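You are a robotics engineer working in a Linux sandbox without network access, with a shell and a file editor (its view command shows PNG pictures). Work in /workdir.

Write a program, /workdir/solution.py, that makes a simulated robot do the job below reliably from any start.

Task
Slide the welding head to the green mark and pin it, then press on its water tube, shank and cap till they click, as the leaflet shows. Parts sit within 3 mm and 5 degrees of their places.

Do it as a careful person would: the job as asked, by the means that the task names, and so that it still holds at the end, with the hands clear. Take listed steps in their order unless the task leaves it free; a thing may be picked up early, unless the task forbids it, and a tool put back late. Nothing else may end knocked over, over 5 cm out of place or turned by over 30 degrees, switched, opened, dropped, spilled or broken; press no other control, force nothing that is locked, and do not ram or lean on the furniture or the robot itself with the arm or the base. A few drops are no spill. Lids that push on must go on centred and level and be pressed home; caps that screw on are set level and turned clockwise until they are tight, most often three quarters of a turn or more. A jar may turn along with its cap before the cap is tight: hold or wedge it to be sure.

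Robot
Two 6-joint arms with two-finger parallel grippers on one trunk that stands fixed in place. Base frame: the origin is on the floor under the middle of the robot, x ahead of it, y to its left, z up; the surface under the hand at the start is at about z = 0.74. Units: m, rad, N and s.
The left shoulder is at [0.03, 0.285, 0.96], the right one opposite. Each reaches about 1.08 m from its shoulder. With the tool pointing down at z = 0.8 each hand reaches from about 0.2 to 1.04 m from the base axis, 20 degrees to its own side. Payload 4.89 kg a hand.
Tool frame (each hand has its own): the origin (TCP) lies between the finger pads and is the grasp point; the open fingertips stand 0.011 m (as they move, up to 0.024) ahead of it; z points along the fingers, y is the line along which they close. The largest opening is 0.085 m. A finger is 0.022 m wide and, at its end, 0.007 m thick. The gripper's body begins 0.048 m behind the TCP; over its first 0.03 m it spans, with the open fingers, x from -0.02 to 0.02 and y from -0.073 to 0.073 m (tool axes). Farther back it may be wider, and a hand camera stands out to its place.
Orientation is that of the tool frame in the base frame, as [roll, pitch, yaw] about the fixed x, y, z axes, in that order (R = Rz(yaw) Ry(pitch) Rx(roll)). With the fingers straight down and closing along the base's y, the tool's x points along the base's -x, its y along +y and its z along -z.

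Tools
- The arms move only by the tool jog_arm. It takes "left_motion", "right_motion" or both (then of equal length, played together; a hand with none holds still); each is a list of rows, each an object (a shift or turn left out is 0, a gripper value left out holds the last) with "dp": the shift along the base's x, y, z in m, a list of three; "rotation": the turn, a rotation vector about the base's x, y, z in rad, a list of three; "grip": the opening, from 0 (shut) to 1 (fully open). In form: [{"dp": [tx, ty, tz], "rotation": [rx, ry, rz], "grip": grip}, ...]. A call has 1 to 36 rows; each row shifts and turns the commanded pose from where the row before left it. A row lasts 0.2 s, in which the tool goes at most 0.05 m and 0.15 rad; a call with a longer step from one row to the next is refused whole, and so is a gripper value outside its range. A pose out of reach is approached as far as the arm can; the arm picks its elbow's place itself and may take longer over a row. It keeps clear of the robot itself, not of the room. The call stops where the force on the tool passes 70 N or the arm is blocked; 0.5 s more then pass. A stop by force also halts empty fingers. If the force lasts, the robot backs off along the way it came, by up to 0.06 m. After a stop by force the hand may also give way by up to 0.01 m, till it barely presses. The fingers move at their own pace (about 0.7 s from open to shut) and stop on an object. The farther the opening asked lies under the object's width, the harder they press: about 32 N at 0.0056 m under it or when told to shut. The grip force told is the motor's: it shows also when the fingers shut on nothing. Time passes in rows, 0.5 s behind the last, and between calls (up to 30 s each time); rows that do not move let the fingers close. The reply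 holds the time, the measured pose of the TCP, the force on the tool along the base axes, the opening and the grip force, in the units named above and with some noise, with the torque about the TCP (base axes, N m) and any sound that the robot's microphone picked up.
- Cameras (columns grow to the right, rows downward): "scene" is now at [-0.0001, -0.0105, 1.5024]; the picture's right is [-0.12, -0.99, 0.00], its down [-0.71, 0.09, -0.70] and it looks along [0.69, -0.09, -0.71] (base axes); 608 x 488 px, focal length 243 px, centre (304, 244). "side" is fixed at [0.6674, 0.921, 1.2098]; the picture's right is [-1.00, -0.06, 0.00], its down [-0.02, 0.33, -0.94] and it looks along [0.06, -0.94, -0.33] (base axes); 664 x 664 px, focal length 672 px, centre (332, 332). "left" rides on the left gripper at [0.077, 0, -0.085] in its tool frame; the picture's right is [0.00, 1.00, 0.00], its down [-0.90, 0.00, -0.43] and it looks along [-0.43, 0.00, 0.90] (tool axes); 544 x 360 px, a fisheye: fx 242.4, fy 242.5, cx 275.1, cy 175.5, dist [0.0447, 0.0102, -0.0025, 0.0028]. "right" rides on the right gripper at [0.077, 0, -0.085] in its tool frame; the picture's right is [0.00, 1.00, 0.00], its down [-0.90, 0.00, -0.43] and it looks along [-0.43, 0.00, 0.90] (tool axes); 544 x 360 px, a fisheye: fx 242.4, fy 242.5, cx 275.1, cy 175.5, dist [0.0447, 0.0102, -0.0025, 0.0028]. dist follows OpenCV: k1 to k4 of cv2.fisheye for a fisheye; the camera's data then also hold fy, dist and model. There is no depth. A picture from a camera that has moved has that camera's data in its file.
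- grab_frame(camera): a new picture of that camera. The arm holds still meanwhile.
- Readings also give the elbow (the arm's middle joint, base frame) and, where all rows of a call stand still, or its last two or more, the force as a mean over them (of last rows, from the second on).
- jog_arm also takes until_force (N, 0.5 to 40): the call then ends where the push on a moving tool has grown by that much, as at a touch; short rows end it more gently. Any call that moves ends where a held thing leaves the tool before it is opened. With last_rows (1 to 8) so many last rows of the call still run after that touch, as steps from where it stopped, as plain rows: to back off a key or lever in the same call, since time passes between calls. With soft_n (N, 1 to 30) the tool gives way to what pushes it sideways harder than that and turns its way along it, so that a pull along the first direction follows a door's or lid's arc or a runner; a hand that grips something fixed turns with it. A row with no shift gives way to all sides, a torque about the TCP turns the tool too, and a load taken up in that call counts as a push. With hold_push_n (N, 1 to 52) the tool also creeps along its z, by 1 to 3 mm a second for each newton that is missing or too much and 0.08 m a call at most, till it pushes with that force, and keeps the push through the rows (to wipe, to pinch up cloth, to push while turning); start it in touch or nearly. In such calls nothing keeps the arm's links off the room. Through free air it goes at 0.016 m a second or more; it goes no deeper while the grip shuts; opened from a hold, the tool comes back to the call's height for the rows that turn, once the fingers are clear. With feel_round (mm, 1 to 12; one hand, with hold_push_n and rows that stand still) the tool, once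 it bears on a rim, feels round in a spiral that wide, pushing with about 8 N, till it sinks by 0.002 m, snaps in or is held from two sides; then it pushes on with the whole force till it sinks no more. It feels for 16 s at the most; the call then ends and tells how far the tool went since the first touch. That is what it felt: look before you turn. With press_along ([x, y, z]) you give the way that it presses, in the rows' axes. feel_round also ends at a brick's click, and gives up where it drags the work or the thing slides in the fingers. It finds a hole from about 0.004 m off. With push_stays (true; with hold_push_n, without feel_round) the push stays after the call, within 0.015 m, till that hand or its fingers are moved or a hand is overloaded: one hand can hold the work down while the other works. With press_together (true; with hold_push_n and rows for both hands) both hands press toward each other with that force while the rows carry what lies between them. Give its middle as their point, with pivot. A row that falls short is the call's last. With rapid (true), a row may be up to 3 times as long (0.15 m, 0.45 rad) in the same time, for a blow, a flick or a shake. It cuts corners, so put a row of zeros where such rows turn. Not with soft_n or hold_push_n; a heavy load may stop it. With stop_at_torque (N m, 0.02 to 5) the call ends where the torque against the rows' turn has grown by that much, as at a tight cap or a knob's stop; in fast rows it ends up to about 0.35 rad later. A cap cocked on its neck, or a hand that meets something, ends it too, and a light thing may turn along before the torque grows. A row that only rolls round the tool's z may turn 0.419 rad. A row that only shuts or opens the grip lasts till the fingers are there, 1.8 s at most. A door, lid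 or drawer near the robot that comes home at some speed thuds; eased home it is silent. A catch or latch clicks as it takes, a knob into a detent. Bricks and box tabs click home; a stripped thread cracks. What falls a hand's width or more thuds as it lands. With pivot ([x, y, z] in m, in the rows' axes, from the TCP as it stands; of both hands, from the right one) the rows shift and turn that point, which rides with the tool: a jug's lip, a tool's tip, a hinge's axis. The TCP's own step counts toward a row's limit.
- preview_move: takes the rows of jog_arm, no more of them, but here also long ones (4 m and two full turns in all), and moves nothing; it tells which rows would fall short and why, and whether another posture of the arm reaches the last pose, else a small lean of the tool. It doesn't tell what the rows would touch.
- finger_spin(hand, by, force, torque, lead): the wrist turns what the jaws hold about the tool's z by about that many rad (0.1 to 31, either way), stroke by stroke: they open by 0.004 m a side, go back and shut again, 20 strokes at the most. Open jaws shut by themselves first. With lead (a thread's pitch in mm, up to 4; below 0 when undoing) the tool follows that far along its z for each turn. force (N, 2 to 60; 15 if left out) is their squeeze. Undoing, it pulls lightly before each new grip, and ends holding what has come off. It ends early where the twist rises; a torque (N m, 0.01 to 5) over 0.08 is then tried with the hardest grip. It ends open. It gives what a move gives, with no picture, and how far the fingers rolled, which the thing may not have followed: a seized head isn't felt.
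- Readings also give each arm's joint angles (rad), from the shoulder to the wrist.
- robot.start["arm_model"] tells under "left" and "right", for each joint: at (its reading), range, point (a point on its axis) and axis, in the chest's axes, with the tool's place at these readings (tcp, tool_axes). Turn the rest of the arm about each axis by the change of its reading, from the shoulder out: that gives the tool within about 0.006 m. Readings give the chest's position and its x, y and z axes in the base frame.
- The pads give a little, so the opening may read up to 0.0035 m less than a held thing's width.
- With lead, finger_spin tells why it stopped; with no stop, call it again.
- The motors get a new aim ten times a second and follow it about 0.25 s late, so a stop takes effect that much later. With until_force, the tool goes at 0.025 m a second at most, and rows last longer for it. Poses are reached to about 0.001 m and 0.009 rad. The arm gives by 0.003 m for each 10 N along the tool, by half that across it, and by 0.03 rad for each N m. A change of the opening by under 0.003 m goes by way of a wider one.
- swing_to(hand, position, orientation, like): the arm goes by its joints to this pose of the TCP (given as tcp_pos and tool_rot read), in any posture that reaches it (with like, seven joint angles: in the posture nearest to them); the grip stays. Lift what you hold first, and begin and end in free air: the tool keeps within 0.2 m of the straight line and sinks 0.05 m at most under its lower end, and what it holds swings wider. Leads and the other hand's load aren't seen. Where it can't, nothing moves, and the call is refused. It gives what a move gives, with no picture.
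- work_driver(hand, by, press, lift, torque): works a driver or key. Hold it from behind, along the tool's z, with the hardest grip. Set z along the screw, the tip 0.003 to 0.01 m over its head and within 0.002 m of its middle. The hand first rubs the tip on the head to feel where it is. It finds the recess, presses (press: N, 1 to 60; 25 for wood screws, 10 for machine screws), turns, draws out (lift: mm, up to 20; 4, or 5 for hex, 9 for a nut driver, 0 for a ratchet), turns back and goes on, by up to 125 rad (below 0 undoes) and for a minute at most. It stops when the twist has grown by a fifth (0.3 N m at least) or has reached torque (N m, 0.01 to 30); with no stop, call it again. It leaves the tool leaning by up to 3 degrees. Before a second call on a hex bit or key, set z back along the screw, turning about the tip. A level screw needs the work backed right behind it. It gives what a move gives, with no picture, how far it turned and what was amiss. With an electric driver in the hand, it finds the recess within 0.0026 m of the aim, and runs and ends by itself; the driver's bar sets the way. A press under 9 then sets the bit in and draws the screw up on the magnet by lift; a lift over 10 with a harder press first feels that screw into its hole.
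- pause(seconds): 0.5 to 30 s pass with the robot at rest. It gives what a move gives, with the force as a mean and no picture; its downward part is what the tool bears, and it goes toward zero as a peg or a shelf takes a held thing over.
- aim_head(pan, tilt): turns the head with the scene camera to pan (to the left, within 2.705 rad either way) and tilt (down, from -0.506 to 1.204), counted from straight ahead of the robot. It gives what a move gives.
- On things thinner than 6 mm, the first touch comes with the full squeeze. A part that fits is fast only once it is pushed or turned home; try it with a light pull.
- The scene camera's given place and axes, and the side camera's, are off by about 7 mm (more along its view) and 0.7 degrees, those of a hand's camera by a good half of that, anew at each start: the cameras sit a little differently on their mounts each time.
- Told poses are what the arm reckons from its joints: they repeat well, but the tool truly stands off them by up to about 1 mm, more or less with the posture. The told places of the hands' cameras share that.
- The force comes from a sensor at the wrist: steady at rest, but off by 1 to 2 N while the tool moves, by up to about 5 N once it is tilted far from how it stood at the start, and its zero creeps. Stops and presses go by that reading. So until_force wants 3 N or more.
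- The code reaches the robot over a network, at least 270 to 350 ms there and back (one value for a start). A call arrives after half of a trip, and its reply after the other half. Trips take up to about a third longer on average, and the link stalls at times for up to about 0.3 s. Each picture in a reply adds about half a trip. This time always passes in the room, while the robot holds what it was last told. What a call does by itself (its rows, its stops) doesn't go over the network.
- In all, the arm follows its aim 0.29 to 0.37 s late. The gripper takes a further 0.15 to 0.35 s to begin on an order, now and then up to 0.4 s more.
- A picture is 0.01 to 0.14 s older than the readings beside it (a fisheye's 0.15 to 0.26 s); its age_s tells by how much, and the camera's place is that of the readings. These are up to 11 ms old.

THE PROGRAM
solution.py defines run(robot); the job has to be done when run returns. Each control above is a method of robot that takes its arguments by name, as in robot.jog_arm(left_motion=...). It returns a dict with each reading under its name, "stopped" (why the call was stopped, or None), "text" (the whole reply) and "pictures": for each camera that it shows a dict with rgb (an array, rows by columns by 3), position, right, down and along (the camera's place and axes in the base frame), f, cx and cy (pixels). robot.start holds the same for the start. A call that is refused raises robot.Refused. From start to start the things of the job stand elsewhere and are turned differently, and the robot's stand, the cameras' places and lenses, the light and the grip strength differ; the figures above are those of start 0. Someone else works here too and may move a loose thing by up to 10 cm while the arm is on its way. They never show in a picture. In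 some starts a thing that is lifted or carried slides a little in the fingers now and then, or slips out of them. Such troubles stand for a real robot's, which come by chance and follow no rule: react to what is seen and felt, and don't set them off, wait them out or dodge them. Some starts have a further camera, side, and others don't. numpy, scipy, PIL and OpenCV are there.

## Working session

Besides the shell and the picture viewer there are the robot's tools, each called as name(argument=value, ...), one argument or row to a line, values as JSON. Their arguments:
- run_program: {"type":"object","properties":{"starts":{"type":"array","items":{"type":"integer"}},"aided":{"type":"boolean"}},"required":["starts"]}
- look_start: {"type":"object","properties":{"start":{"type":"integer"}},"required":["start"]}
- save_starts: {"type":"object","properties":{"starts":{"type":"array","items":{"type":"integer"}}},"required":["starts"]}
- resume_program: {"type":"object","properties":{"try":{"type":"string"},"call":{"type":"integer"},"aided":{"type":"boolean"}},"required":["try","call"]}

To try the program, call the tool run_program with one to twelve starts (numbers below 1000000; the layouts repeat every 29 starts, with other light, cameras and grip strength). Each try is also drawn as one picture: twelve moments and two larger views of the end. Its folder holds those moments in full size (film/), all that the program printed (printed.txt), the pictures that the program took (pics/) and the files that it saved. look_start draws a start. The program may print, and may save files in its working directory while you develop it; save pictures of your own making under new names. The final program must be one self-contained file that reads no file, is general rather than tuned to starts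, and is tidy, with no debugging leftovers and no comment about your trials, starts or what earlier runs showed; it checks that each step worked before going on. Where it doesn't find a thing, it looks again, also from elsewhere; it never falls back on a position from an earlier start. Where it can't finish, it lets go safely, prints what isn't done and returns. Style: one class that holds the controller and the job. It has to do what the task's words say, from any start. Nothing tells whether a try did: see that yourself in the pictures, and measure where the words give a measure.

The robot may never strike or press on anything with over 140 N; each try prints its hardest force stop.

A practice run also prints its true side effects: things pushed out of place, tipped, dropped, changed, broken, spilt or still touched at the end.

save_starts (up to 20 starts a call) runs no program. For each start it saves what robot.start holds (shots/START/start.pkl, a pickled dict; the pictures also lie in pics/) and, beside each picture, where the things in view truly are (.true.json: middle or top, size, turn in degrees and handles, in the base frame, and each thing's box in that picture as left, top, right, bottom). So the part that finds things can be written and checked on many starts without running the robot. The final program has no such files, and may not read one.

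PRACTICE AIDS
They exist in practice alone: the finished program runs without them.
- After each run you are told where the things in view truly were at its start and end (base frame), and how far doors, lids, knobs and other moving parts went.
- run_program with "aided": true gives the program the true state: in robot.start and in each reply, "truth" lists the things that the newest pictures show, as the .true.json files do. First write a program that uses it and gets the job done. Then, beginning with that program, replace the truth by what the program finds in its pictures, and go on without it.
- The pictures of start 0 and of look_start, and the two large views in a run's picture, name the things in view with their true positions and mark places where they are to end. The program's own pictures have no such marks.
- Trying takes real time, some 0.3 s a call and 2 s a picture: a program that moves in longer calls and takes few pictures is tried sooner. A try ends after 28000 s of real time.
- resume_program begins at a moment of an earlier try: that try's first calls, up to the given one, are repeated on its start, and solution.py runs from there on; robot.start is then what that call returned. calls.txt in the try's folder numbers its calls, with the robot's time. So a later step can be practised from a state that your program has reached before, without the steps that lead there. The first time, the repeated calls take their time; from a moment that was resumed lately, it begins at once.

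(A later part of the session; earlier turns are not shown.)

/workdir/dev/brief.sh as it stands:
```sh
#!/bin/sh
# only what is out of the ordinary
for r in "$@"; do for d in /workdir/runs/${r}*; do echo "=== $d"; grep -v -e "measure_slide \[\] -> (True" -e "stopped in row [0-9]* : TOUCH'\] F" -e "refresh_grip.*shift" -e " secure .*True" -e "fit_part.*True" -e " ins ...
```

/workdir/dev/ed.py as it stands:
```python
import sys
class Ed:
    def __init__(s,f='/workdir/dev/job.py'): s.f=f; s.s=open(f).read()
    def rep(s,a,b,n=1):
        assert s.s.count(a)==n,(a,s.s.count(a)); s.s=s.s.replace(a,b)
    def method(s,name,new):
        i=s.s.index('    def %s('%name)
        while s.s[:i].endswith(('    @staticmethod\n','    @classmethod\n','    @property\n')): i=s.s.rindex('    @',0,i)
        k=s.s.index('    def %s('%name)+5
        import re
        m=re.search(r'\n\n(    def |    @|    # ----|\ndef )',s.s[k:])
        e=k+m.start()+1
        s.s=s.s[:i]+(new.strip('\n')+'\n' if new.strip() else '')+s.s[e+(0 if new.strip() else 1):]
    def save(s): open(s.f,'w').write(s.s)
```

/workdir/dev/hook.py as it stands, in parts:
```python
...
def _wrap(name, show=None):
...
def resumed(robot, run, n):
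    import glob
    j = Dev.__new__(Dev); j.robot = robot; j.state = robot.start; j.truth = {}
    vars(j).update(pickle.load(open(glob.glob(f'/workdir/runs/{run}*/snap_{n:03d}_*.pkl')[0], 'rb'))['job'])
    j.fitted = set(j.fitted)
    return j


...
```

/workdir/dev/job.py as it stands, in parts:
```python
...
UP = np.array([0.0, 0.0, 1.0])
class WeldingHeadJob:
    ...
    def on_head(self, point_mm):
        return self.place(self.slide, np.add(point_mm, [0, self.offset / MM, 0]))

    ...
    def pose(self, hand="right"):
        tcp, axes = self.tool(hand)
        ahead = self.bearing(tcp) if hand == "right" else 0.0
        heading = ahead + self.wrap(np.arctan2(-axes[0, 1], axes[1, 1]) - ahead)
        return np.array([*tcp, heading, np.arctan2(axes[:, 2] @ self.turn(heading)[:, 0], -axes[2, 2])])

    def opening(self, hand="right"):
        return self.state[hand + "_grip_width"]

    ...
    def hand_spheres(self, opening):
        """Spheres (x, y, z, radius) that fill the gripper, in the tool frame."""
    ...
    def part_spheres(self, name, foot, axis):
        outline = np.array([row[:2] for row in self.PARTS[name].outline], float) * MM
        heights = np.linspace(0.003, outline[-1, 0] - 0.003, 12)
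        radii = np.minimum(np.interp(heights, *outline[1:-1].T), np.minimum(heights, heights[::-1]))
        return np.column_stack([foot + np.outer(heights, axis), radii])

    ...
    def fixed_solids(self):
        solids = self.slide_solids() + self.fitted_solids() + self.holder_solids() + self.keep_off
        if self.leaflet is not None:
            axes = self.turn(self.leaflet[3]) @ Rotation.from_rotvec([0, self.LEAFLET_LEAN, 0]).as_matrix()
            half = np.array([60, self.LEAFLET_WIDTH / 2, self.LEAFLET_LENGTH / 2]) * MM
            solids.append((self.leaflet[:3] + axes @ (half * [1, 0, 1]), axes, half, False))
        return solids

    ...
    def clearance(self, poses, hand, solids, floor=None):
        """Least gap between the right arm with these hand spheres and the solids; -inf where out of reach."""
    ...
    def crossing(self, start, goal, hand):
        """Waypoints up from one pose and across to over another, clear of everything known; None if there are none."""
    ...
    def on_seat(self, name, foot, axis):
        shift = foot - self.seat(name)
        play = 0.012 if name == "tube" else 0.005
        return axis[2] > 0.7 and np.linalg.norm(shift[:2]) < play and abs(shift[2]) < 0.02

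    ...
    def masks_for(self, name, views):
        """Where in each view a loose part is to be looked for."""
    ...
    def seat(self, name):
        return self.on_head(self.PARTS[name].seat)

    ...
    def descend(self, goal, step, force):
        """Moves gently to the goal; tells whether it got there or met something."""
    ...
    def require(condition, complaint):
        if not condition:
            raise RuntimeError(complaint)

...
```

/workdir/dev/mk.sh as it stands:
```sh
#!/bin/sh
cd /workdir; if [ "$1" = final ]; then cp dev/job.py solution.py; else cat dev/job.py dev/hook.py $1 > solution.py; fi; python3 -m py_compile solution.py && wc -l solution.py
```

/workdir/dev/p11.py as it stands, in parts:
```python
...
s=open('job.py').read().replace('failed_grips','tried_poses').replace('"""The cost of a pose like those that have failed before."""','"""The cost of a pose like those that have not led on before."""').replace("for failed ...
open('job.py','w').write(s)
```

View /workdir/v/a.png

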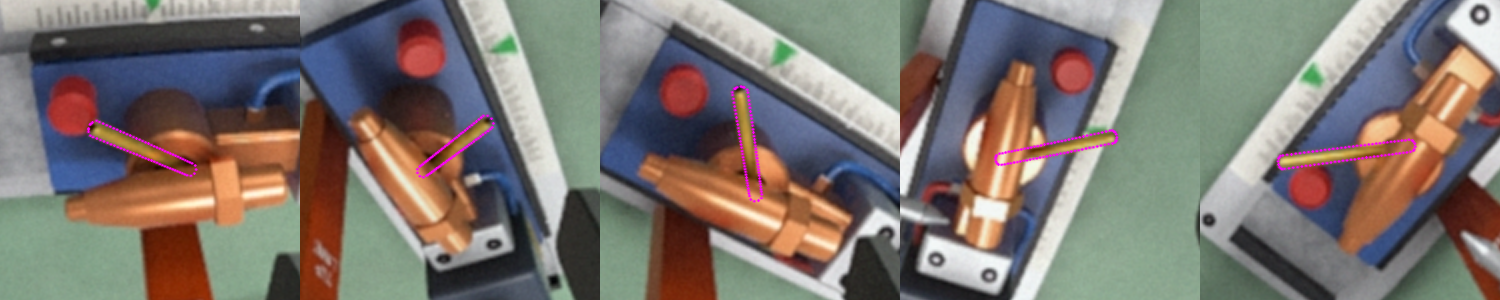

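```bash
cd /workdir/dev; cat > p18.py <<'EOF'
from ed import Ed
e = Ed()
e.rep("""        self.fitted = set()
""", """        self.fitted = set()
        self.elusive = set()
""")
e.rep("""        masks, found = self.masks_for(name, views), []
        for spot in""", """        masks, found, least = self.masks_for(name, views), [], 0.33 if name in self.elusive else 0.5
        for spot in""")
e.rep("if agreement > 0.5 else []", "if agreement > least else []")
e.rep("""            self.require(name in self.fitted or self.on_seat(name, *self.loose[name]), f"the {name} was not found")
""", """            if name not in self.fitted and not self.on_seat(name, *self.loose[name]):
                self.require(name not in self.elusive, f"the {name} was not found")
                self.elusive.add(name)
""")
e.rep('''"""One go at taking a part to its seat."""''', '''"""One go at taking a part to its seat. A part that is not found is sought once more, by fainter signs."""''')
e.rep("""        start, hand = self.pose(), self.hand_spheres(self.opening())
        if opening is not None:
            hand = np.vstack([hand, self.hand_spheres(opening)])
        if self.held:
            hand = np.vstack([hand, self.part_spheres(*self.held)])
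        legs = self.crossing(start, goal, hand)
        if legs is None:
            return False
""", """        start, hand = self.pose(), self.hand_spheres(self.opening())
        if self.held:
            hand = np.vstack([hand, self.part_spheres(*self.held)])
        legs = self.crossing(start, goal, hand if opening is None else np.vstack([hand, self.hand_spheres(opening)]))
        if legs is None:
            return False
        cramped = -np.inf < self.clearance(np.linspace(start, legs[0], 8)[1:], hand, self.fixed_solids()) < 0.004
        if cramped and not self.descend(legs[0], 0.005, 8):
            return False
""")
e.rep("""        if opening is not None and legs[0][2] > start[2] + 0.002:""", """        if opening is not None and legs[0][2] > self.pose()[2] + 0.002:""")
e.s = e.s.replace("self.descend(", "self.feel_to(").replace("def descend(", "def feel_to(")
e.rep('''"""Moves gently to the goal; tells whether it got there or met something."""''', '''"""Moves gently to the goal; tells whether it got there without meeting anything."""''')
e.rep('''"""Goes straight down by so much; tells whether it got there or met something."""''', '''"""Goes straight down by so much; tells whether it got there without meeting anything."""''')
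e.save()
EOF
python3 p18.py; awk 'length>120' job.py; sed -i "s/    j.fitted = set(j.fitted)/    j.fitted = set(j.fitted); j.elusive = vars(j).get('elusive', set())/" hook.py; cat >> hook.py <<'EOF'


_wrap('feel_to', lambda j, r, g, s, f: 'CRAMPED climb %s' % r if f == 8 else False)
EOF
grep -n grab_frame ../runs/042_start79/calls.txt | sed -n 103p;  grep -n grab_frame ../runs/042_start68/calls.txt | sed -n 64p; cat > x_go2.py <<'EOF'


def run(robot):
    t = round(robot.start['time'])
    run_, n = min(((675, '042_start79', 103), (443, '042_start68', 64)), key=lambda e: abs(e[0] - t))[1:]
    j = resumed(robot, run_, n)
    if n == 103:
        j.fitted.discard('tube'); j.loose['tube'] = (j.on_head([0, -35, 40]), UP); j.elusive.add('tube')
    j.run()
EOF
./mk.sh dev/x_go2.py
```

```text
300:300 675.0 s grab_frame
189:189 443.1 s grab_frame
1967 solution.py
```

```bash
cd /workdir; ls; ls dev | head -100; cat dev/mk.sh; cat dev/b2.sh; wc -l dev/job.py solution.py; tail -30 solution.py
```

```text
__pycache__
dev
pics
runs
shots
solution.py
start0
v
__pycache__
b2.sh
base.py
brief.sh
cal005.npy
cam.py
e1.py
e2.py
e3.py
e4.py
e5.py
e6.py
e7.py
e8.py
ed.py
g1.py
g2.py
g3.py
g4.py
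g5.py
g6.py
go.sh
hook.py
job.py
job_v0.py
job_v1.py
job_v2.py
job_v3.py
job_v4.py
job_v5.py
job_v6.py
job_v7.py
job_v8.py
job_v9.py
mk.sh
mont.py
off.py
p1.py
p10.py
p11.py
p12.py
p13.py
p14.py
p15.py
p16.py
p17.py
p18.py
p2.py
p3.py
p4.py
p5.py
p6.py
p7.py
p8.py
p9.py
sab.py
sab2.py
seg.sh
stat1.py
t1.py
t10.py
t11.py
t12.py
t13.py
t14.py
t15.py
t16.py
t17.py
t18.py
t19.py
t2.py
t20.py
t21.py
t22.py
t23.py
t24.py
t25.py
t26.py
t27.py
t28.py
t3.py
t4.py
t5.py
t6.py
t7.py
t8.py
t9.py
x1.py
x2.py
x3.py
x_go.py
x_go2.py
#!/bin/sh
cd /workdir; if [ "$1" = final ]; then cp dev/job.py solution.py; else cat dev/job.py dev/hook.py $1 > solution.py; fi; python3 -m py_compile solution.py && wc -l solution.py
#!/bin/sh
W=${W:-170} /workdir/dev/brief.sh "$@" | grep -v -e "check_in_hand \[\] -> (T" -e survey -e slide_head -e "aim_part" -e "fit_part" -e "seen_on_seat.*(\[0., 0., 1.\])" -e "spot_propped.*\[\] " -e "plan_grip.*lean 20 .*cost 0\." | sed 's/(pic \([0-9]*\))/#\1/; s/stopped in row [0-9]* : //; s/the right tool went since the first touch/went/; s/it sank and bears again, or is held from two sides/SANK/'
  1855 dev/job.py
  1967 solution.py
  3822 total
def run(robot):
    j = Dev(robot)
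    j.truth = {t['name']: t for t in robot.start.get('truth') or []}
    j.run()


def resumed(robot, run, n):
    import glob
    j = Dev.__new__(Dev); j.robot = robot; j.state = robot.start; j.truth = {}
    vars(j).update(pickle.load(open(glob.glob(f'/workdir/runs/{run}*/snap_{n:03d}_*.pkl')[0], 'rb'))['job'])
    j.fitted = set(j.fitted); j.elusive = vars(j).get('elusive', set())
    return j


def tell(j, *names):
    r = j.robot.grab_frame(camera='right')
    for t in r.get('truth', []):
        if t['name'] in [NAMES[n] for n in names]: print('     truth', t['name'], t['centre'], t.get('tilt'), t.get('foot_top_z'))


_wrap('feel_to', lambda j, r, g, s, f: 'CRAMPED climb %s' % r if f == 8 else False)


def run(robot):
    t = round(robot.start['time'])
    run_, n = min(((675, '042_start79', 103), (443, '042_start68', 64)), key=lambda e: abs(e[0] - t))[1:]
    j = resumed(robot, run_, n)
    if n == 103:
        j.fitted.discard('tube'); j.loose['tube'] = (j.on_head([0, -35, 40]), UP); j.elusive.add('tube')
    j.run()
```

```bash
cd /workdir; diff dev/job_v9.py dev/job.py
```

```text
94a95
>         self.elusive = set()
390,391d390
<         if opening is not None:
<             hand = np.vstack([hand, self.hand_spheres(opening)])
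394c393
<         legs = self.crossing(start, goal, hand)
---
>         legs = self.crossing(start, goal, hand if opening is None else np.vstack([hand, self.hand_spheres(opening)]))
396a396,398
>         cramped = -np.inf < self.clearance(np.linspace(start, legs[0], 8)[1:], hand, self.fixed_solids()) < 0.004
>         if cramped and not self.feel_to(legs[0], 0.005, 8):
>             return False
398c400
<         if opening is not None and legs[0][2] > start[2] + 0.002:
---
>         if opening is not None and legs[0][2] > self.pose()[2] + 0.002:
1124c1126
<         masks, found = self.masks_for(name, views), []
---
>         masks, found, least = self.masks_for(name, views), [], 0.33 if name in self.elusive else 0.5
1129c1131
<                     found += [(score + agreement, foot, axis)] if agreement > 0.5 else []
---
>                     found += [(score + agreement, foot, axis)] if agreement > least else []
1444,1445c1446,1447
<         if self.descend(self.raised(pose, 0.012), 0.005, 6):
<             touched = not self.descend(self.raised(pose, -0.012 * on_top), 0.002, 3)
---
>         if self.feel_to(self.raised(pose, 0.012), 0.005, 6):
>             touched = not self.feel_to(self.raised(pose, -0.012 * on_top), 0.002, 3)
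1475c1477
<         if self.descend(self.raised(grip.pose, 0.004), 0.005, 6) and self.follow_part(name, grip, 0.004):
---
>         if self.feel_to(self.raised(grip.pose, 0.004), 0.005, 6) and self.follow_part(name, grip, 0.004):
1502,1503c1504,1505
<     def descend(self, goal, step, force):
<         """Moves gently to the goal; tells whether it got there or met something."""
---
>     def feel_to(self, goal, step, force):
>         """Moves gently to the goal; tells whether it got there without meeting anything."""
1559c1561
<             self.descend(self.raised(pose, -0.01), 0.002, 3)
---
>             self.feel_to(self.raised(pose, -0.01), 0.002, 3)
1621c1623
<         """Goes straight down by so much; tells whether it got there or met something."""
---
>         """Goes straight down by so much; tells whether it got there without meeting anything."""
1706c1708
<             if not self.descend(self.raised(pose, -0.006), 0.001, 4):
---
>             if not self.feel_to(self.raised(pose, -0.006), 0.001, 4):
1755c1757
<         """One go at taking a part to its seat."""
---
>         """One go at taking a part to its seat. A part that is not found is sought once more, by fainter signs."""
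1758c1760,1762
<             self.require(name in self.fitted or self.on_seat(name, *self.loose[name]), f"the {name} was not found")
---
>             if name not in self.fitted and not self.on_seat(name, *self.loose[name]):
>                 self.require(name not in self.elusive, f"the {name} was not found")
>                 self.elusive.add(name)
```

resume_program(
  try="runs/042_start79",
  call=300,
  aided=true,
)

```text
start 79: the program ran to its end; ended at 3173 s after 663 calls; force stops 2, the hardest at 70 N; side effects: none; picture: runs/043_start79/film.png
truly, at the start (base frame, m): locking pin middle [0.838, -0.071, 0.773], turned -121.0 degrees; brass water tube middle [0.678, -0.147, 0.78], turned -66.0 degrees; copper shank middle [0.966, -0.159, 0.788], turned 62.0 degrees; copper tip cap middle [0.898, -0.186, 0.75], turned -166.0 degrees; grey parts holder middle [0.678, -0.147, 0.752], turned -66.0 degrees
truly, at the end (base frame, m): locking pin middle [0.793, 0.005, 0.776], turned -68.0 degrees; brass water tube middle [0.815, 0.051, 0.834], turned -179.0 degrees; copper shank middle [0.851, 0.058, 0.793], turned 168.0 degrees; copper tip cap middle [0.898, -0.186, 0.75], turned -166.0 degrees; welding head middle [0.815, 0.125, 0.792], slid to 0.0494 (shut 0.0, open 0.05); grey parts holder middle [0.679, -0.148, 0.752], turned -66.0 degrees; leaflet middle [1.121, 0.235, 0.873], turned -81.0 degrees
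truly, parts that move: welding head slides from 0 (shut) to 50 (open) mm: 0 at the start, 0 to 50.1 on the way, 49.4 at the end
Stopped: the shank would not go home. Not done: shank, cap.
```

resume_program(
  try="runs/042_start68",
  call=189,
  aided=true,
)

```text
start 68: the program ran to its end; ended at 888 s after 190 calls; force stops 2, the hardest at 70 N; side effects: none; picture: runs/044_start68/film.png
truly, at the start (base frame, m): locking pin middle [0.811, -0.054, 0.773], turned 140.0 degrees; brass water tube middle [0.674, -0.191, 0.78], turned -61.0 degrees; copper shank middle [0.834, -0.161, 0.788], turned -156.0 degrees; copper tip cap middle [0.692, -0.316, 0.75], turned -81.0 degrees; grey parts holder middle [0.674, -0.191, 0.752], turned -61.0 degrees; welding head middle [0.765, 0.174, 0.792], slid to 0.0 (shut 0.0, open 0.05)
truly, at the end (base frame, m): locking pin middle [0.743, 0.005, 0.776], turned -147.0 degrees; brass water tube middle [0.765, 0.05, 0.834], turned -49.0 degrees; copper shank middle [0.765, 0.05, 0.85], turned -61.0 degrees; copper tip cap middle [0.765, 0.05, 0.899], turned -90.0 degrees; grey parts holder middle [0.674, -0.191, 0.752], turned -61.0 degrees
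truly, parts that move: welding head slides from 0 (shut) to 50 (open) mm: 0 at the start, -0.6 to 51.2 on the way, 49.6 at the end
Done: the head is pinned at the mark, and tube, shank and cap have clicked home.
```

```bash
cd /workdir; ls runs | tail -5; W=200 dev/b2.sh 044_start68 | head -80
```

```text
042_start77
042_start79
042_start81
043_start79
044_start68
=== /workdir/runs/044_start68
 468.7 c201 spot_propped ['shank'] -> [((0.75), 116), ((0.75), 116)] #69
 468.7 c201 plan_grip ['shank'] -> LIFT head 3 lean 0 h 60 open 44 w 24 cost 5.9 #69
 483.3 c203 . {} ['the force on the tool passed its limit at 70 N (the readings are from after the stop)'] F [1.1, 0.6, 0.9] w 0.0451 
 483.3 c203 travel [] -> FAILED [0.8482 0.0031 0.8829 0.0553 0. ] at [ 0.8421 0.0001 0.9291 0.0546 -0.005 ] #69
 483.3 c203 pick ['shank'] -> (False, 0.0451, 0.0, None) #69
 485.8 c204 feel_to [] -> CRAMPED climb True #69
 509.6 c216 spot_propped ['shank'] -> [((0.82), 116), ((0.77), 114)] #74
 509.6 c216 plan_grip ['shank'] -> LIFT head 3 lean 0 h 60 open 45 w 24 cost 7.7 #74
 525.9 c218 . {} ['the force on the tool passed its limit at 70 N (the readings are from after the stop)'] F [0.7, -0.4, 0.8] w 0.0451 
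 525.9 c218 travel [] -> FAILED [0.8484 0.0031 0.8829 0.0543 0. ] at [ 0.8457 0.0023 0.898 0.0556 -0.011 ] #74
 525.9 c218 pick ['shank'] -> (False, 0.0451, 0.1, None) #74
 530.9 c220 feel_to [] -> CRAMPED climb True #74
 555.1 c232 spot_propped ['shank'] -> [((0.81), 116), ((0.39), 62)] #79
 555.1 c232 plan_grip ['shank'] -> LIFT head 3 lean 0 h 60 open 45 w 24 cost 9.5 #79
 596.4 c244 feel_to [] -> CRAMPED climb False #81
 596.4 c244 travel [] -> FAILED [0.5207 0.0049 0.7959 0.7451 0.465 ] at [0.8491 0.0022 0.8804 0.0606 0.002 ] #81
 603.0 c248 set_down [] -> None #81
 656.8 c273 plan_grip ['shank'] -> LIFT head 16 lean 0 h 45 open 45 w 24 cost 3.8 #91
 686.2 c282 feel_to [] -> CRAMPED climb True #93
 701.9 c288 set_down [] -> None #93
 726.0 c301 plan_grip ['shank'] -> fit head 44 lean -43 h 38 open 44 w 24 cost 0.0 #98
 777.4 c323 settle_in_socket [] -> None #101
 801.5 c338 reseat_tube [] -> True #101
 817.1 c343 push_home [] -> (True, 'foot-seat [ 0.4 -0. -0.3]') #101
 873.4 c372 push_home [] -> (True, 'foot-seat [ 1. -0.5 -0.1]') #107
```

```bash
cd /workdir; W=200 dev/b2.sh 043_start79 | head -120
```

```text
=== /workdir/runs/043_start79
 700.4 c313 spot_propped ['tube'] -> [((0.53), 63)] #108
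 700.4 c313 plan_grip ['tube'] -> LIFT head 46 lean 0 h 6 open 26 w 6 cost 5.3 #108
 713.4 c315 follow_part ['tube'] -> LOST #109
 713.4 c315 pick ['tube'] -> (False, 0.0256, 0.0, None) #109
 736.4 c327 spot_propped ['tube'] -> [((0.55), 63), ((0.53), 52), ((0.53), 64)] #114
 736.4 c327 plan_grip ['tube'] -> LIFT head 42 lean 15 h 6 open 26 w 6 cost 5.4 #114
 759.3 c334 TRUTH moved copper shank [0.817, 0.048, 0.835] -> [0.851, 0.058, 0.794] 96 169.0
 801.9 c340 set_down [] -> None #116
 829.2 c356 plan_grip ['tube'] -> fit head 45 lean -40 h 46 open 26 w 6 cost 0.5 #122
 853.4 c365 measure_slide [] -> (False, [5], ([0.8146, 0.049 , 0.7398, 0.0048]), (0.0006)) #125
 897.2 c381 tap_round [] -> 0 #125
 897.2 c381 push_home [] -> (False, 'foot-seat [ 1.3 -1.7 0.6]') #125
 947.3 c400 tap_round [] -> 0 #126
 947.3 c400 push_home [] -> (False, 'foot-seat [ 0.1 -1.3 1. ]') #126
 970.3 c407 set_down [] -> None #126
 993.7 c419 plan_grip ['tube'] -> fit head -107 lean -39 h 38 open 26 w 6 cost 1.7 #131
1020.2 c429 measure_slide [] -> (False, [3], ([0.8145, 0.048 , 0.7397, 0.0049]), (0.0012)) #134
1040.9 c439 push_home [] -> (True, 'foot-seat [ 0.2 0.2 -0.5]') #134
1074.1 c456 spot_propped ['shank'] -> [((0.53), 93), ((0.52), 93)] #140
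1112.6 c470 spot_propped ['shank'] -> [((0.47), 95), ((0.47), 95)] #145
1112.6 c470 plan_grip ['shank'] -> None #145
1112.6 c470 plan_shove ['shank'] -> None #145
1112.6 c470 plan_grip ['shank'] -> None #145
1112.6 c470 plan_shove ['shank'] -> cost 13.8 head 80 lean 60 shift [ -9. -49.] top #145
1151.7 c472 travel [] -> FAILED [0.847 0.0314 0.8961 1.3878 1.0472] at [0.848 0.0233 0.9101 1.385 1.0682] #145
1151.7 c472 shove ['shank'] -> [0.848 0.0233 0.9101 1.385 1.0682] #145
1153.4 c473 feel_to [] -> CRAMPED climb False #145
1153.4 c473 travel [] -> FAILED [ 0.805 0.0648 0.9096 -0.0652 0.2094] at [0.8481 0.0229 0.9101 1.3837 1.063 ] #145
1156.4 c474 feel_to [] -> CRAMPED climb True #145
1184.5 c487 spot_propped ['shank'] -> [((0.46), 95), ((0.46), 95)] #150
1184.5 c487 plan_grip ['shank'] -> None #150
1184.5 c487 plan_shove ['shank'] -> None #150
1184.5 c487 plan_grip ['shank'] -> None #150
1184.5 c487 plan_shove ['shank'] -> cost 14.6 head -101 lean -60 shift [ -9. -49.] top #150
1219.2 c489 travel [] -> FAILED [ 0.847 0.0316 0.8961 -1.7549 -1.0472] at [ 0.8488 0.0242 0.9116 -1.7555 -1.0672] #150
1219.2 c489 shove ['shank'] -> [ 0.8488 0.0242 0.9116 -1.7555 -1.0672] #150
1221.1 c490 feel_to [] -> CRAMPED climb False #150
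1221.1 c490 travel [] -> FAILED [ 0.805 0.065 0.9098 -0.0651 0.2094] at [ 0.8489 0.0233 0.9114 -1.758 -1.0611] #150
1223.9 c491 feel_to [] -> CRAMPED climb True #150
1253.2 c504 spot_propped ['shank'] -> [((0.46), 95), ((0.47), 95)] #155
1253.2 c504 plan_grip ['shank'] -> None #155
1253.2 c504 plan_shove ['shank'] -> None #155
1253.2 c504 plan_grip ['shank'] -> None #155
1253.2 c504 plan_shove ['shank'] -> cost 16.2 head 79 lean 60 shift [ -9. -49.] top #155
1292.1 c506 travel [] -> FAILED [0.8472 0.0317 0.8961 1.3874 1.0472] at [0.8486 0.0235 0.9104 1.394 1.0722] #155
1292.1 c506 shove ['shank'] -> [0.8486 0.0235 0.9104 1.394 1.0722] #155
1293.8 c507 feel_to [] -> CRAMPED climb False #155
1293.8 c507 travel [] -> FAILED [ 0.8051 0.0651 0.9096 -0.0651 0.2094] at [0.8487 0.023 0.9102 1.3932 1.065 ] #155
1296.8 c508 feel_to [] -> CRAMPED climb True #155
1324.5 c521 spot_propped ['shank'] -> [((0.49), 95), ((0.48), 95)] #160
1324.5 c521 plan_grip ['shank'] -> None #160
1324.5 c521 plan_shove ['shank'] -> None #160
1324.5 c521 plan_grip ['shank'] -> None #160
1324.5 c521 plan_shove ['shank'] -> cost 17.2 head -101 lean -60 shift [ -9. -49.] top #160
1359.2 c523 travel [] -> FAILED [ 0.8472 0.0316 0.8957 -1.7564 -1.0472] at [ 0.8474 0.0238 0.911 -1.7553 -1.0683] #160
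1359.2 c523 shove ['shank'] -> [ 0.8474 0.0238 0.911 -1.7553 -1.0683] #160
1361.0 c524 feel_to [] -> CRAMPED climb False #160
1361.0 c524 travel [] -> FAILED [ 0.8053 0.065 0.9092 -0.0652 0.2094] at [ 0.8475 0.0233 0.9108 -1.7577 -1.065 ] #160
1363.8 c525 feel_to [] -> CRAMPED climb True #160
1393.1 c538 spot_propped ['shank'] -> [((0.49), 95), ((0.5), 96)] #165
1393.1 c538 plan_grip ['shank'] -> None #165
1393.1 c538 plan_shove ['shank'] -> None #165
1393.1 c538 plan_grip ['shank'] -> None #165
1393.1 c538 plan_shove ['shank'] -> cost 17.9 head 79 lean 60 shift [ -9. -49.] top #165
1432.0 c540 travel [] -> FAILED [0.847 0.0315 0.8957 1.3869 1.0472] at [0.8486 0.0238 0.9106 1.3788 1.0723] #165
1432.0 c540 shove ['shank'] -> [0.8486 0.0238 0.9106 1.3788 1.0723] #165
1433.7 c541 feel_to [] -> CRAMPED climb False #165
1433.7 c541 travel [] -> FAILED [ 0.805 0.0649 0.9094 -0.0652 0.2094] at [0.8488 0.0231 0.9102 1.3882 1.066 ] #165
1436.7 c542 feel_to [] -> CRAMPED climb True #165
1464.1 c555 spot_propped ['shank'] -> [((0.45), 95), ((0.45), 95)] #170
1464.1 c555 plan_grip ['shank'] -> None #170
1464.1 c555 plan_shove ['shank'] -> None #170
1464.1 c555 plan_grip ['shank'] -> None #170
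1464.1 c555 plan_shove ['shank'] -> cost 19.4 head -101 lean -60 shift [ -9. -49.] top #170
1498.9 c557 travel [] -> FAILED [ 0.8473 0.0316 0.8969 -1.7551 -1.0472] at [ 0.8485 0.024 0.9116 -1.7593 -1.0721] #170
1498.9 c557 shove ['shank'] -> [ 0.8485 0.024 0.9116 -1.7593 -1.0721] #170
1500.7 c558 feel_to [] -> CRAMPED climb False #170
1500.7 c558 travel [] -> FAILED [ 0.8053 0.065 0.9102 -0.0653 0.2094] at [ 0.8486 0.0235 0.9115 -1.7617 -1.066 ] #170
1503.6 c559 feel_to [] -> CRAMPED climb True #170
1533.3 c572 plan_grip ['shank'] -> None #175
1533.3 c572 plan_shove ['shank'] -> None #175
1533.3 c572 plan_grip ['shank'] -> None #175
1533.3 c572 plan_shove ['shank'] -> cost 20.1 head 79 lean 60 shift [ -9. -49.] top #175
1572.2 c574 travel [] -> FAILED [0.8471 0.0316 0.8964 1.3861 1.0472] at [0.8475 0.0234 0.9102 1.3877 1.0662] #175
1572.2 c574 shove ['shank'] -> [0.8475 0.0234 0.9102 1.3877 1.0662] #175
1573.9 c575 feel_to [] -> CRAMPED climb False #175
1573.9 c575 travel [] -> FAILED [ 0.8051 0.065 0.9098 -0.0651 0.2094] at [0.8475 0.0229 0.9101 1.383 1.058 ] #175
1576.9 c576 feel_to [] -> CRAMPED climb True #175
1604.5 c589 spot_propped ['shank'] -> [((0.47), 95), ((0.46), 95)] #180
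1604.5 c589 plan_grip ['shank'] -> None #180
1604.5 c589 plan_shove ['shank'] -> None #180
1604.5 c589 plan_grip ['shank'] -> None #180
1604.5 c589 plan_shove ['shank'] -> cost 20.9 head -100 lean -60 shift [ -9. -49.] top #180
1639.2 c591 travel [] -> FAILED [ 0.8471 0.0317 0.8964 -1.7518 -1.0472] at [ 0.8481 0.0239 0.9112 -1.7496 -1.0681] #180
1639.2 c591 shove ['shank'] -> [ 0.8481 0.0239 0.9112 -1.7496 -1.0681] #180
1641.0 c592 feel_to [] -> CRAMPED climb False #180
1641.0 c592 travel [] -> FAILED [ 0.8051 0.0651 0.9099 -0.0651 0.2094] at [ 0.8482 0.0232 0.9106 -1.7523 -1.065 ] #180
1644.1 c593 feel_to [] -> CRAMPED climb True #180
1673.3 c606 spot_propped ['shank'] -> [((0.51), 95), ((0.5), 95)] #185
1673.3 c606 plan_grip ['shank'] -> None #185
1673.3 c606 plan_shove ['shank'] -> None #185
1673.3 c606 plan_grip ['shank'] -> None #185
1673.3 c606 plan_shove ['shank'] -> cost 22.0 head 79 lean 60 shift [ -9. -49.] top #185
1712.4 c608 travel [] -> FAILED [0.847 0.0315 0.8961 1.3849 1.0472] at [0.8491 0.0239 0.9111 1.3848 1.0681] #185
1712.4 c608 shove ['shank'] -> [0.8491 0.0239 0.9111 1.3848 1.0681] #185
1714.1 c609 feel_to [] -> CRAMPED climb False #185
1714.1 c609 travel [] -> FAILED [ 0.8051 0.0648 0.9095 -0.0653 0.2094] at [0.8492 0.0234 0.9111 1.3834 1.062 ] #185
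1716.9 c610 feel_to [] -> CRAMPED climb True #185
1744.3 c623 spot_propped ['shank'] -> [((0.49), 95), ((0.49), 95)] #190
1744.3 c623 plan_grip ['shank'] -> None #190
1744.3 c623 plan_shove ['shank'] -> None #190
1744.3 c623 plan_grip ['shank'] -> None #190
1744.3 c623 plan_shove ['shank'] -> cost 22.7 head -100 lean -60 shift [ -9. -49.] top #190
1779.0 c625 travel [] -> FAILED [ 0.8471 0.0315 0.896 -1.753 -1.0472] at [ 0.8477 0.0238 0.9112 -1.7567 -1.0652] #190
1779.0 c625 shove ['shank'] -> [ 0.8477 0.0238 0.9112 -1.7567 -1.0652] #190
1780.8 c626 feel_to [] -> CRAMPED climb False #190
1780.8 c626 travel [] -> FAILED [ 0.805 0.0649 0.9095 -0.0652 0.2094] at [ 0.8477 0.0232 0.9109 -1.7592 -1.063 ] #190
1783.7 c627 feel_to [] -> CRAMPED climb True #190
1812.5 c640 spot_propped ['shank'] -> [((0.47), 95), ((0.47), 95)] #195
```

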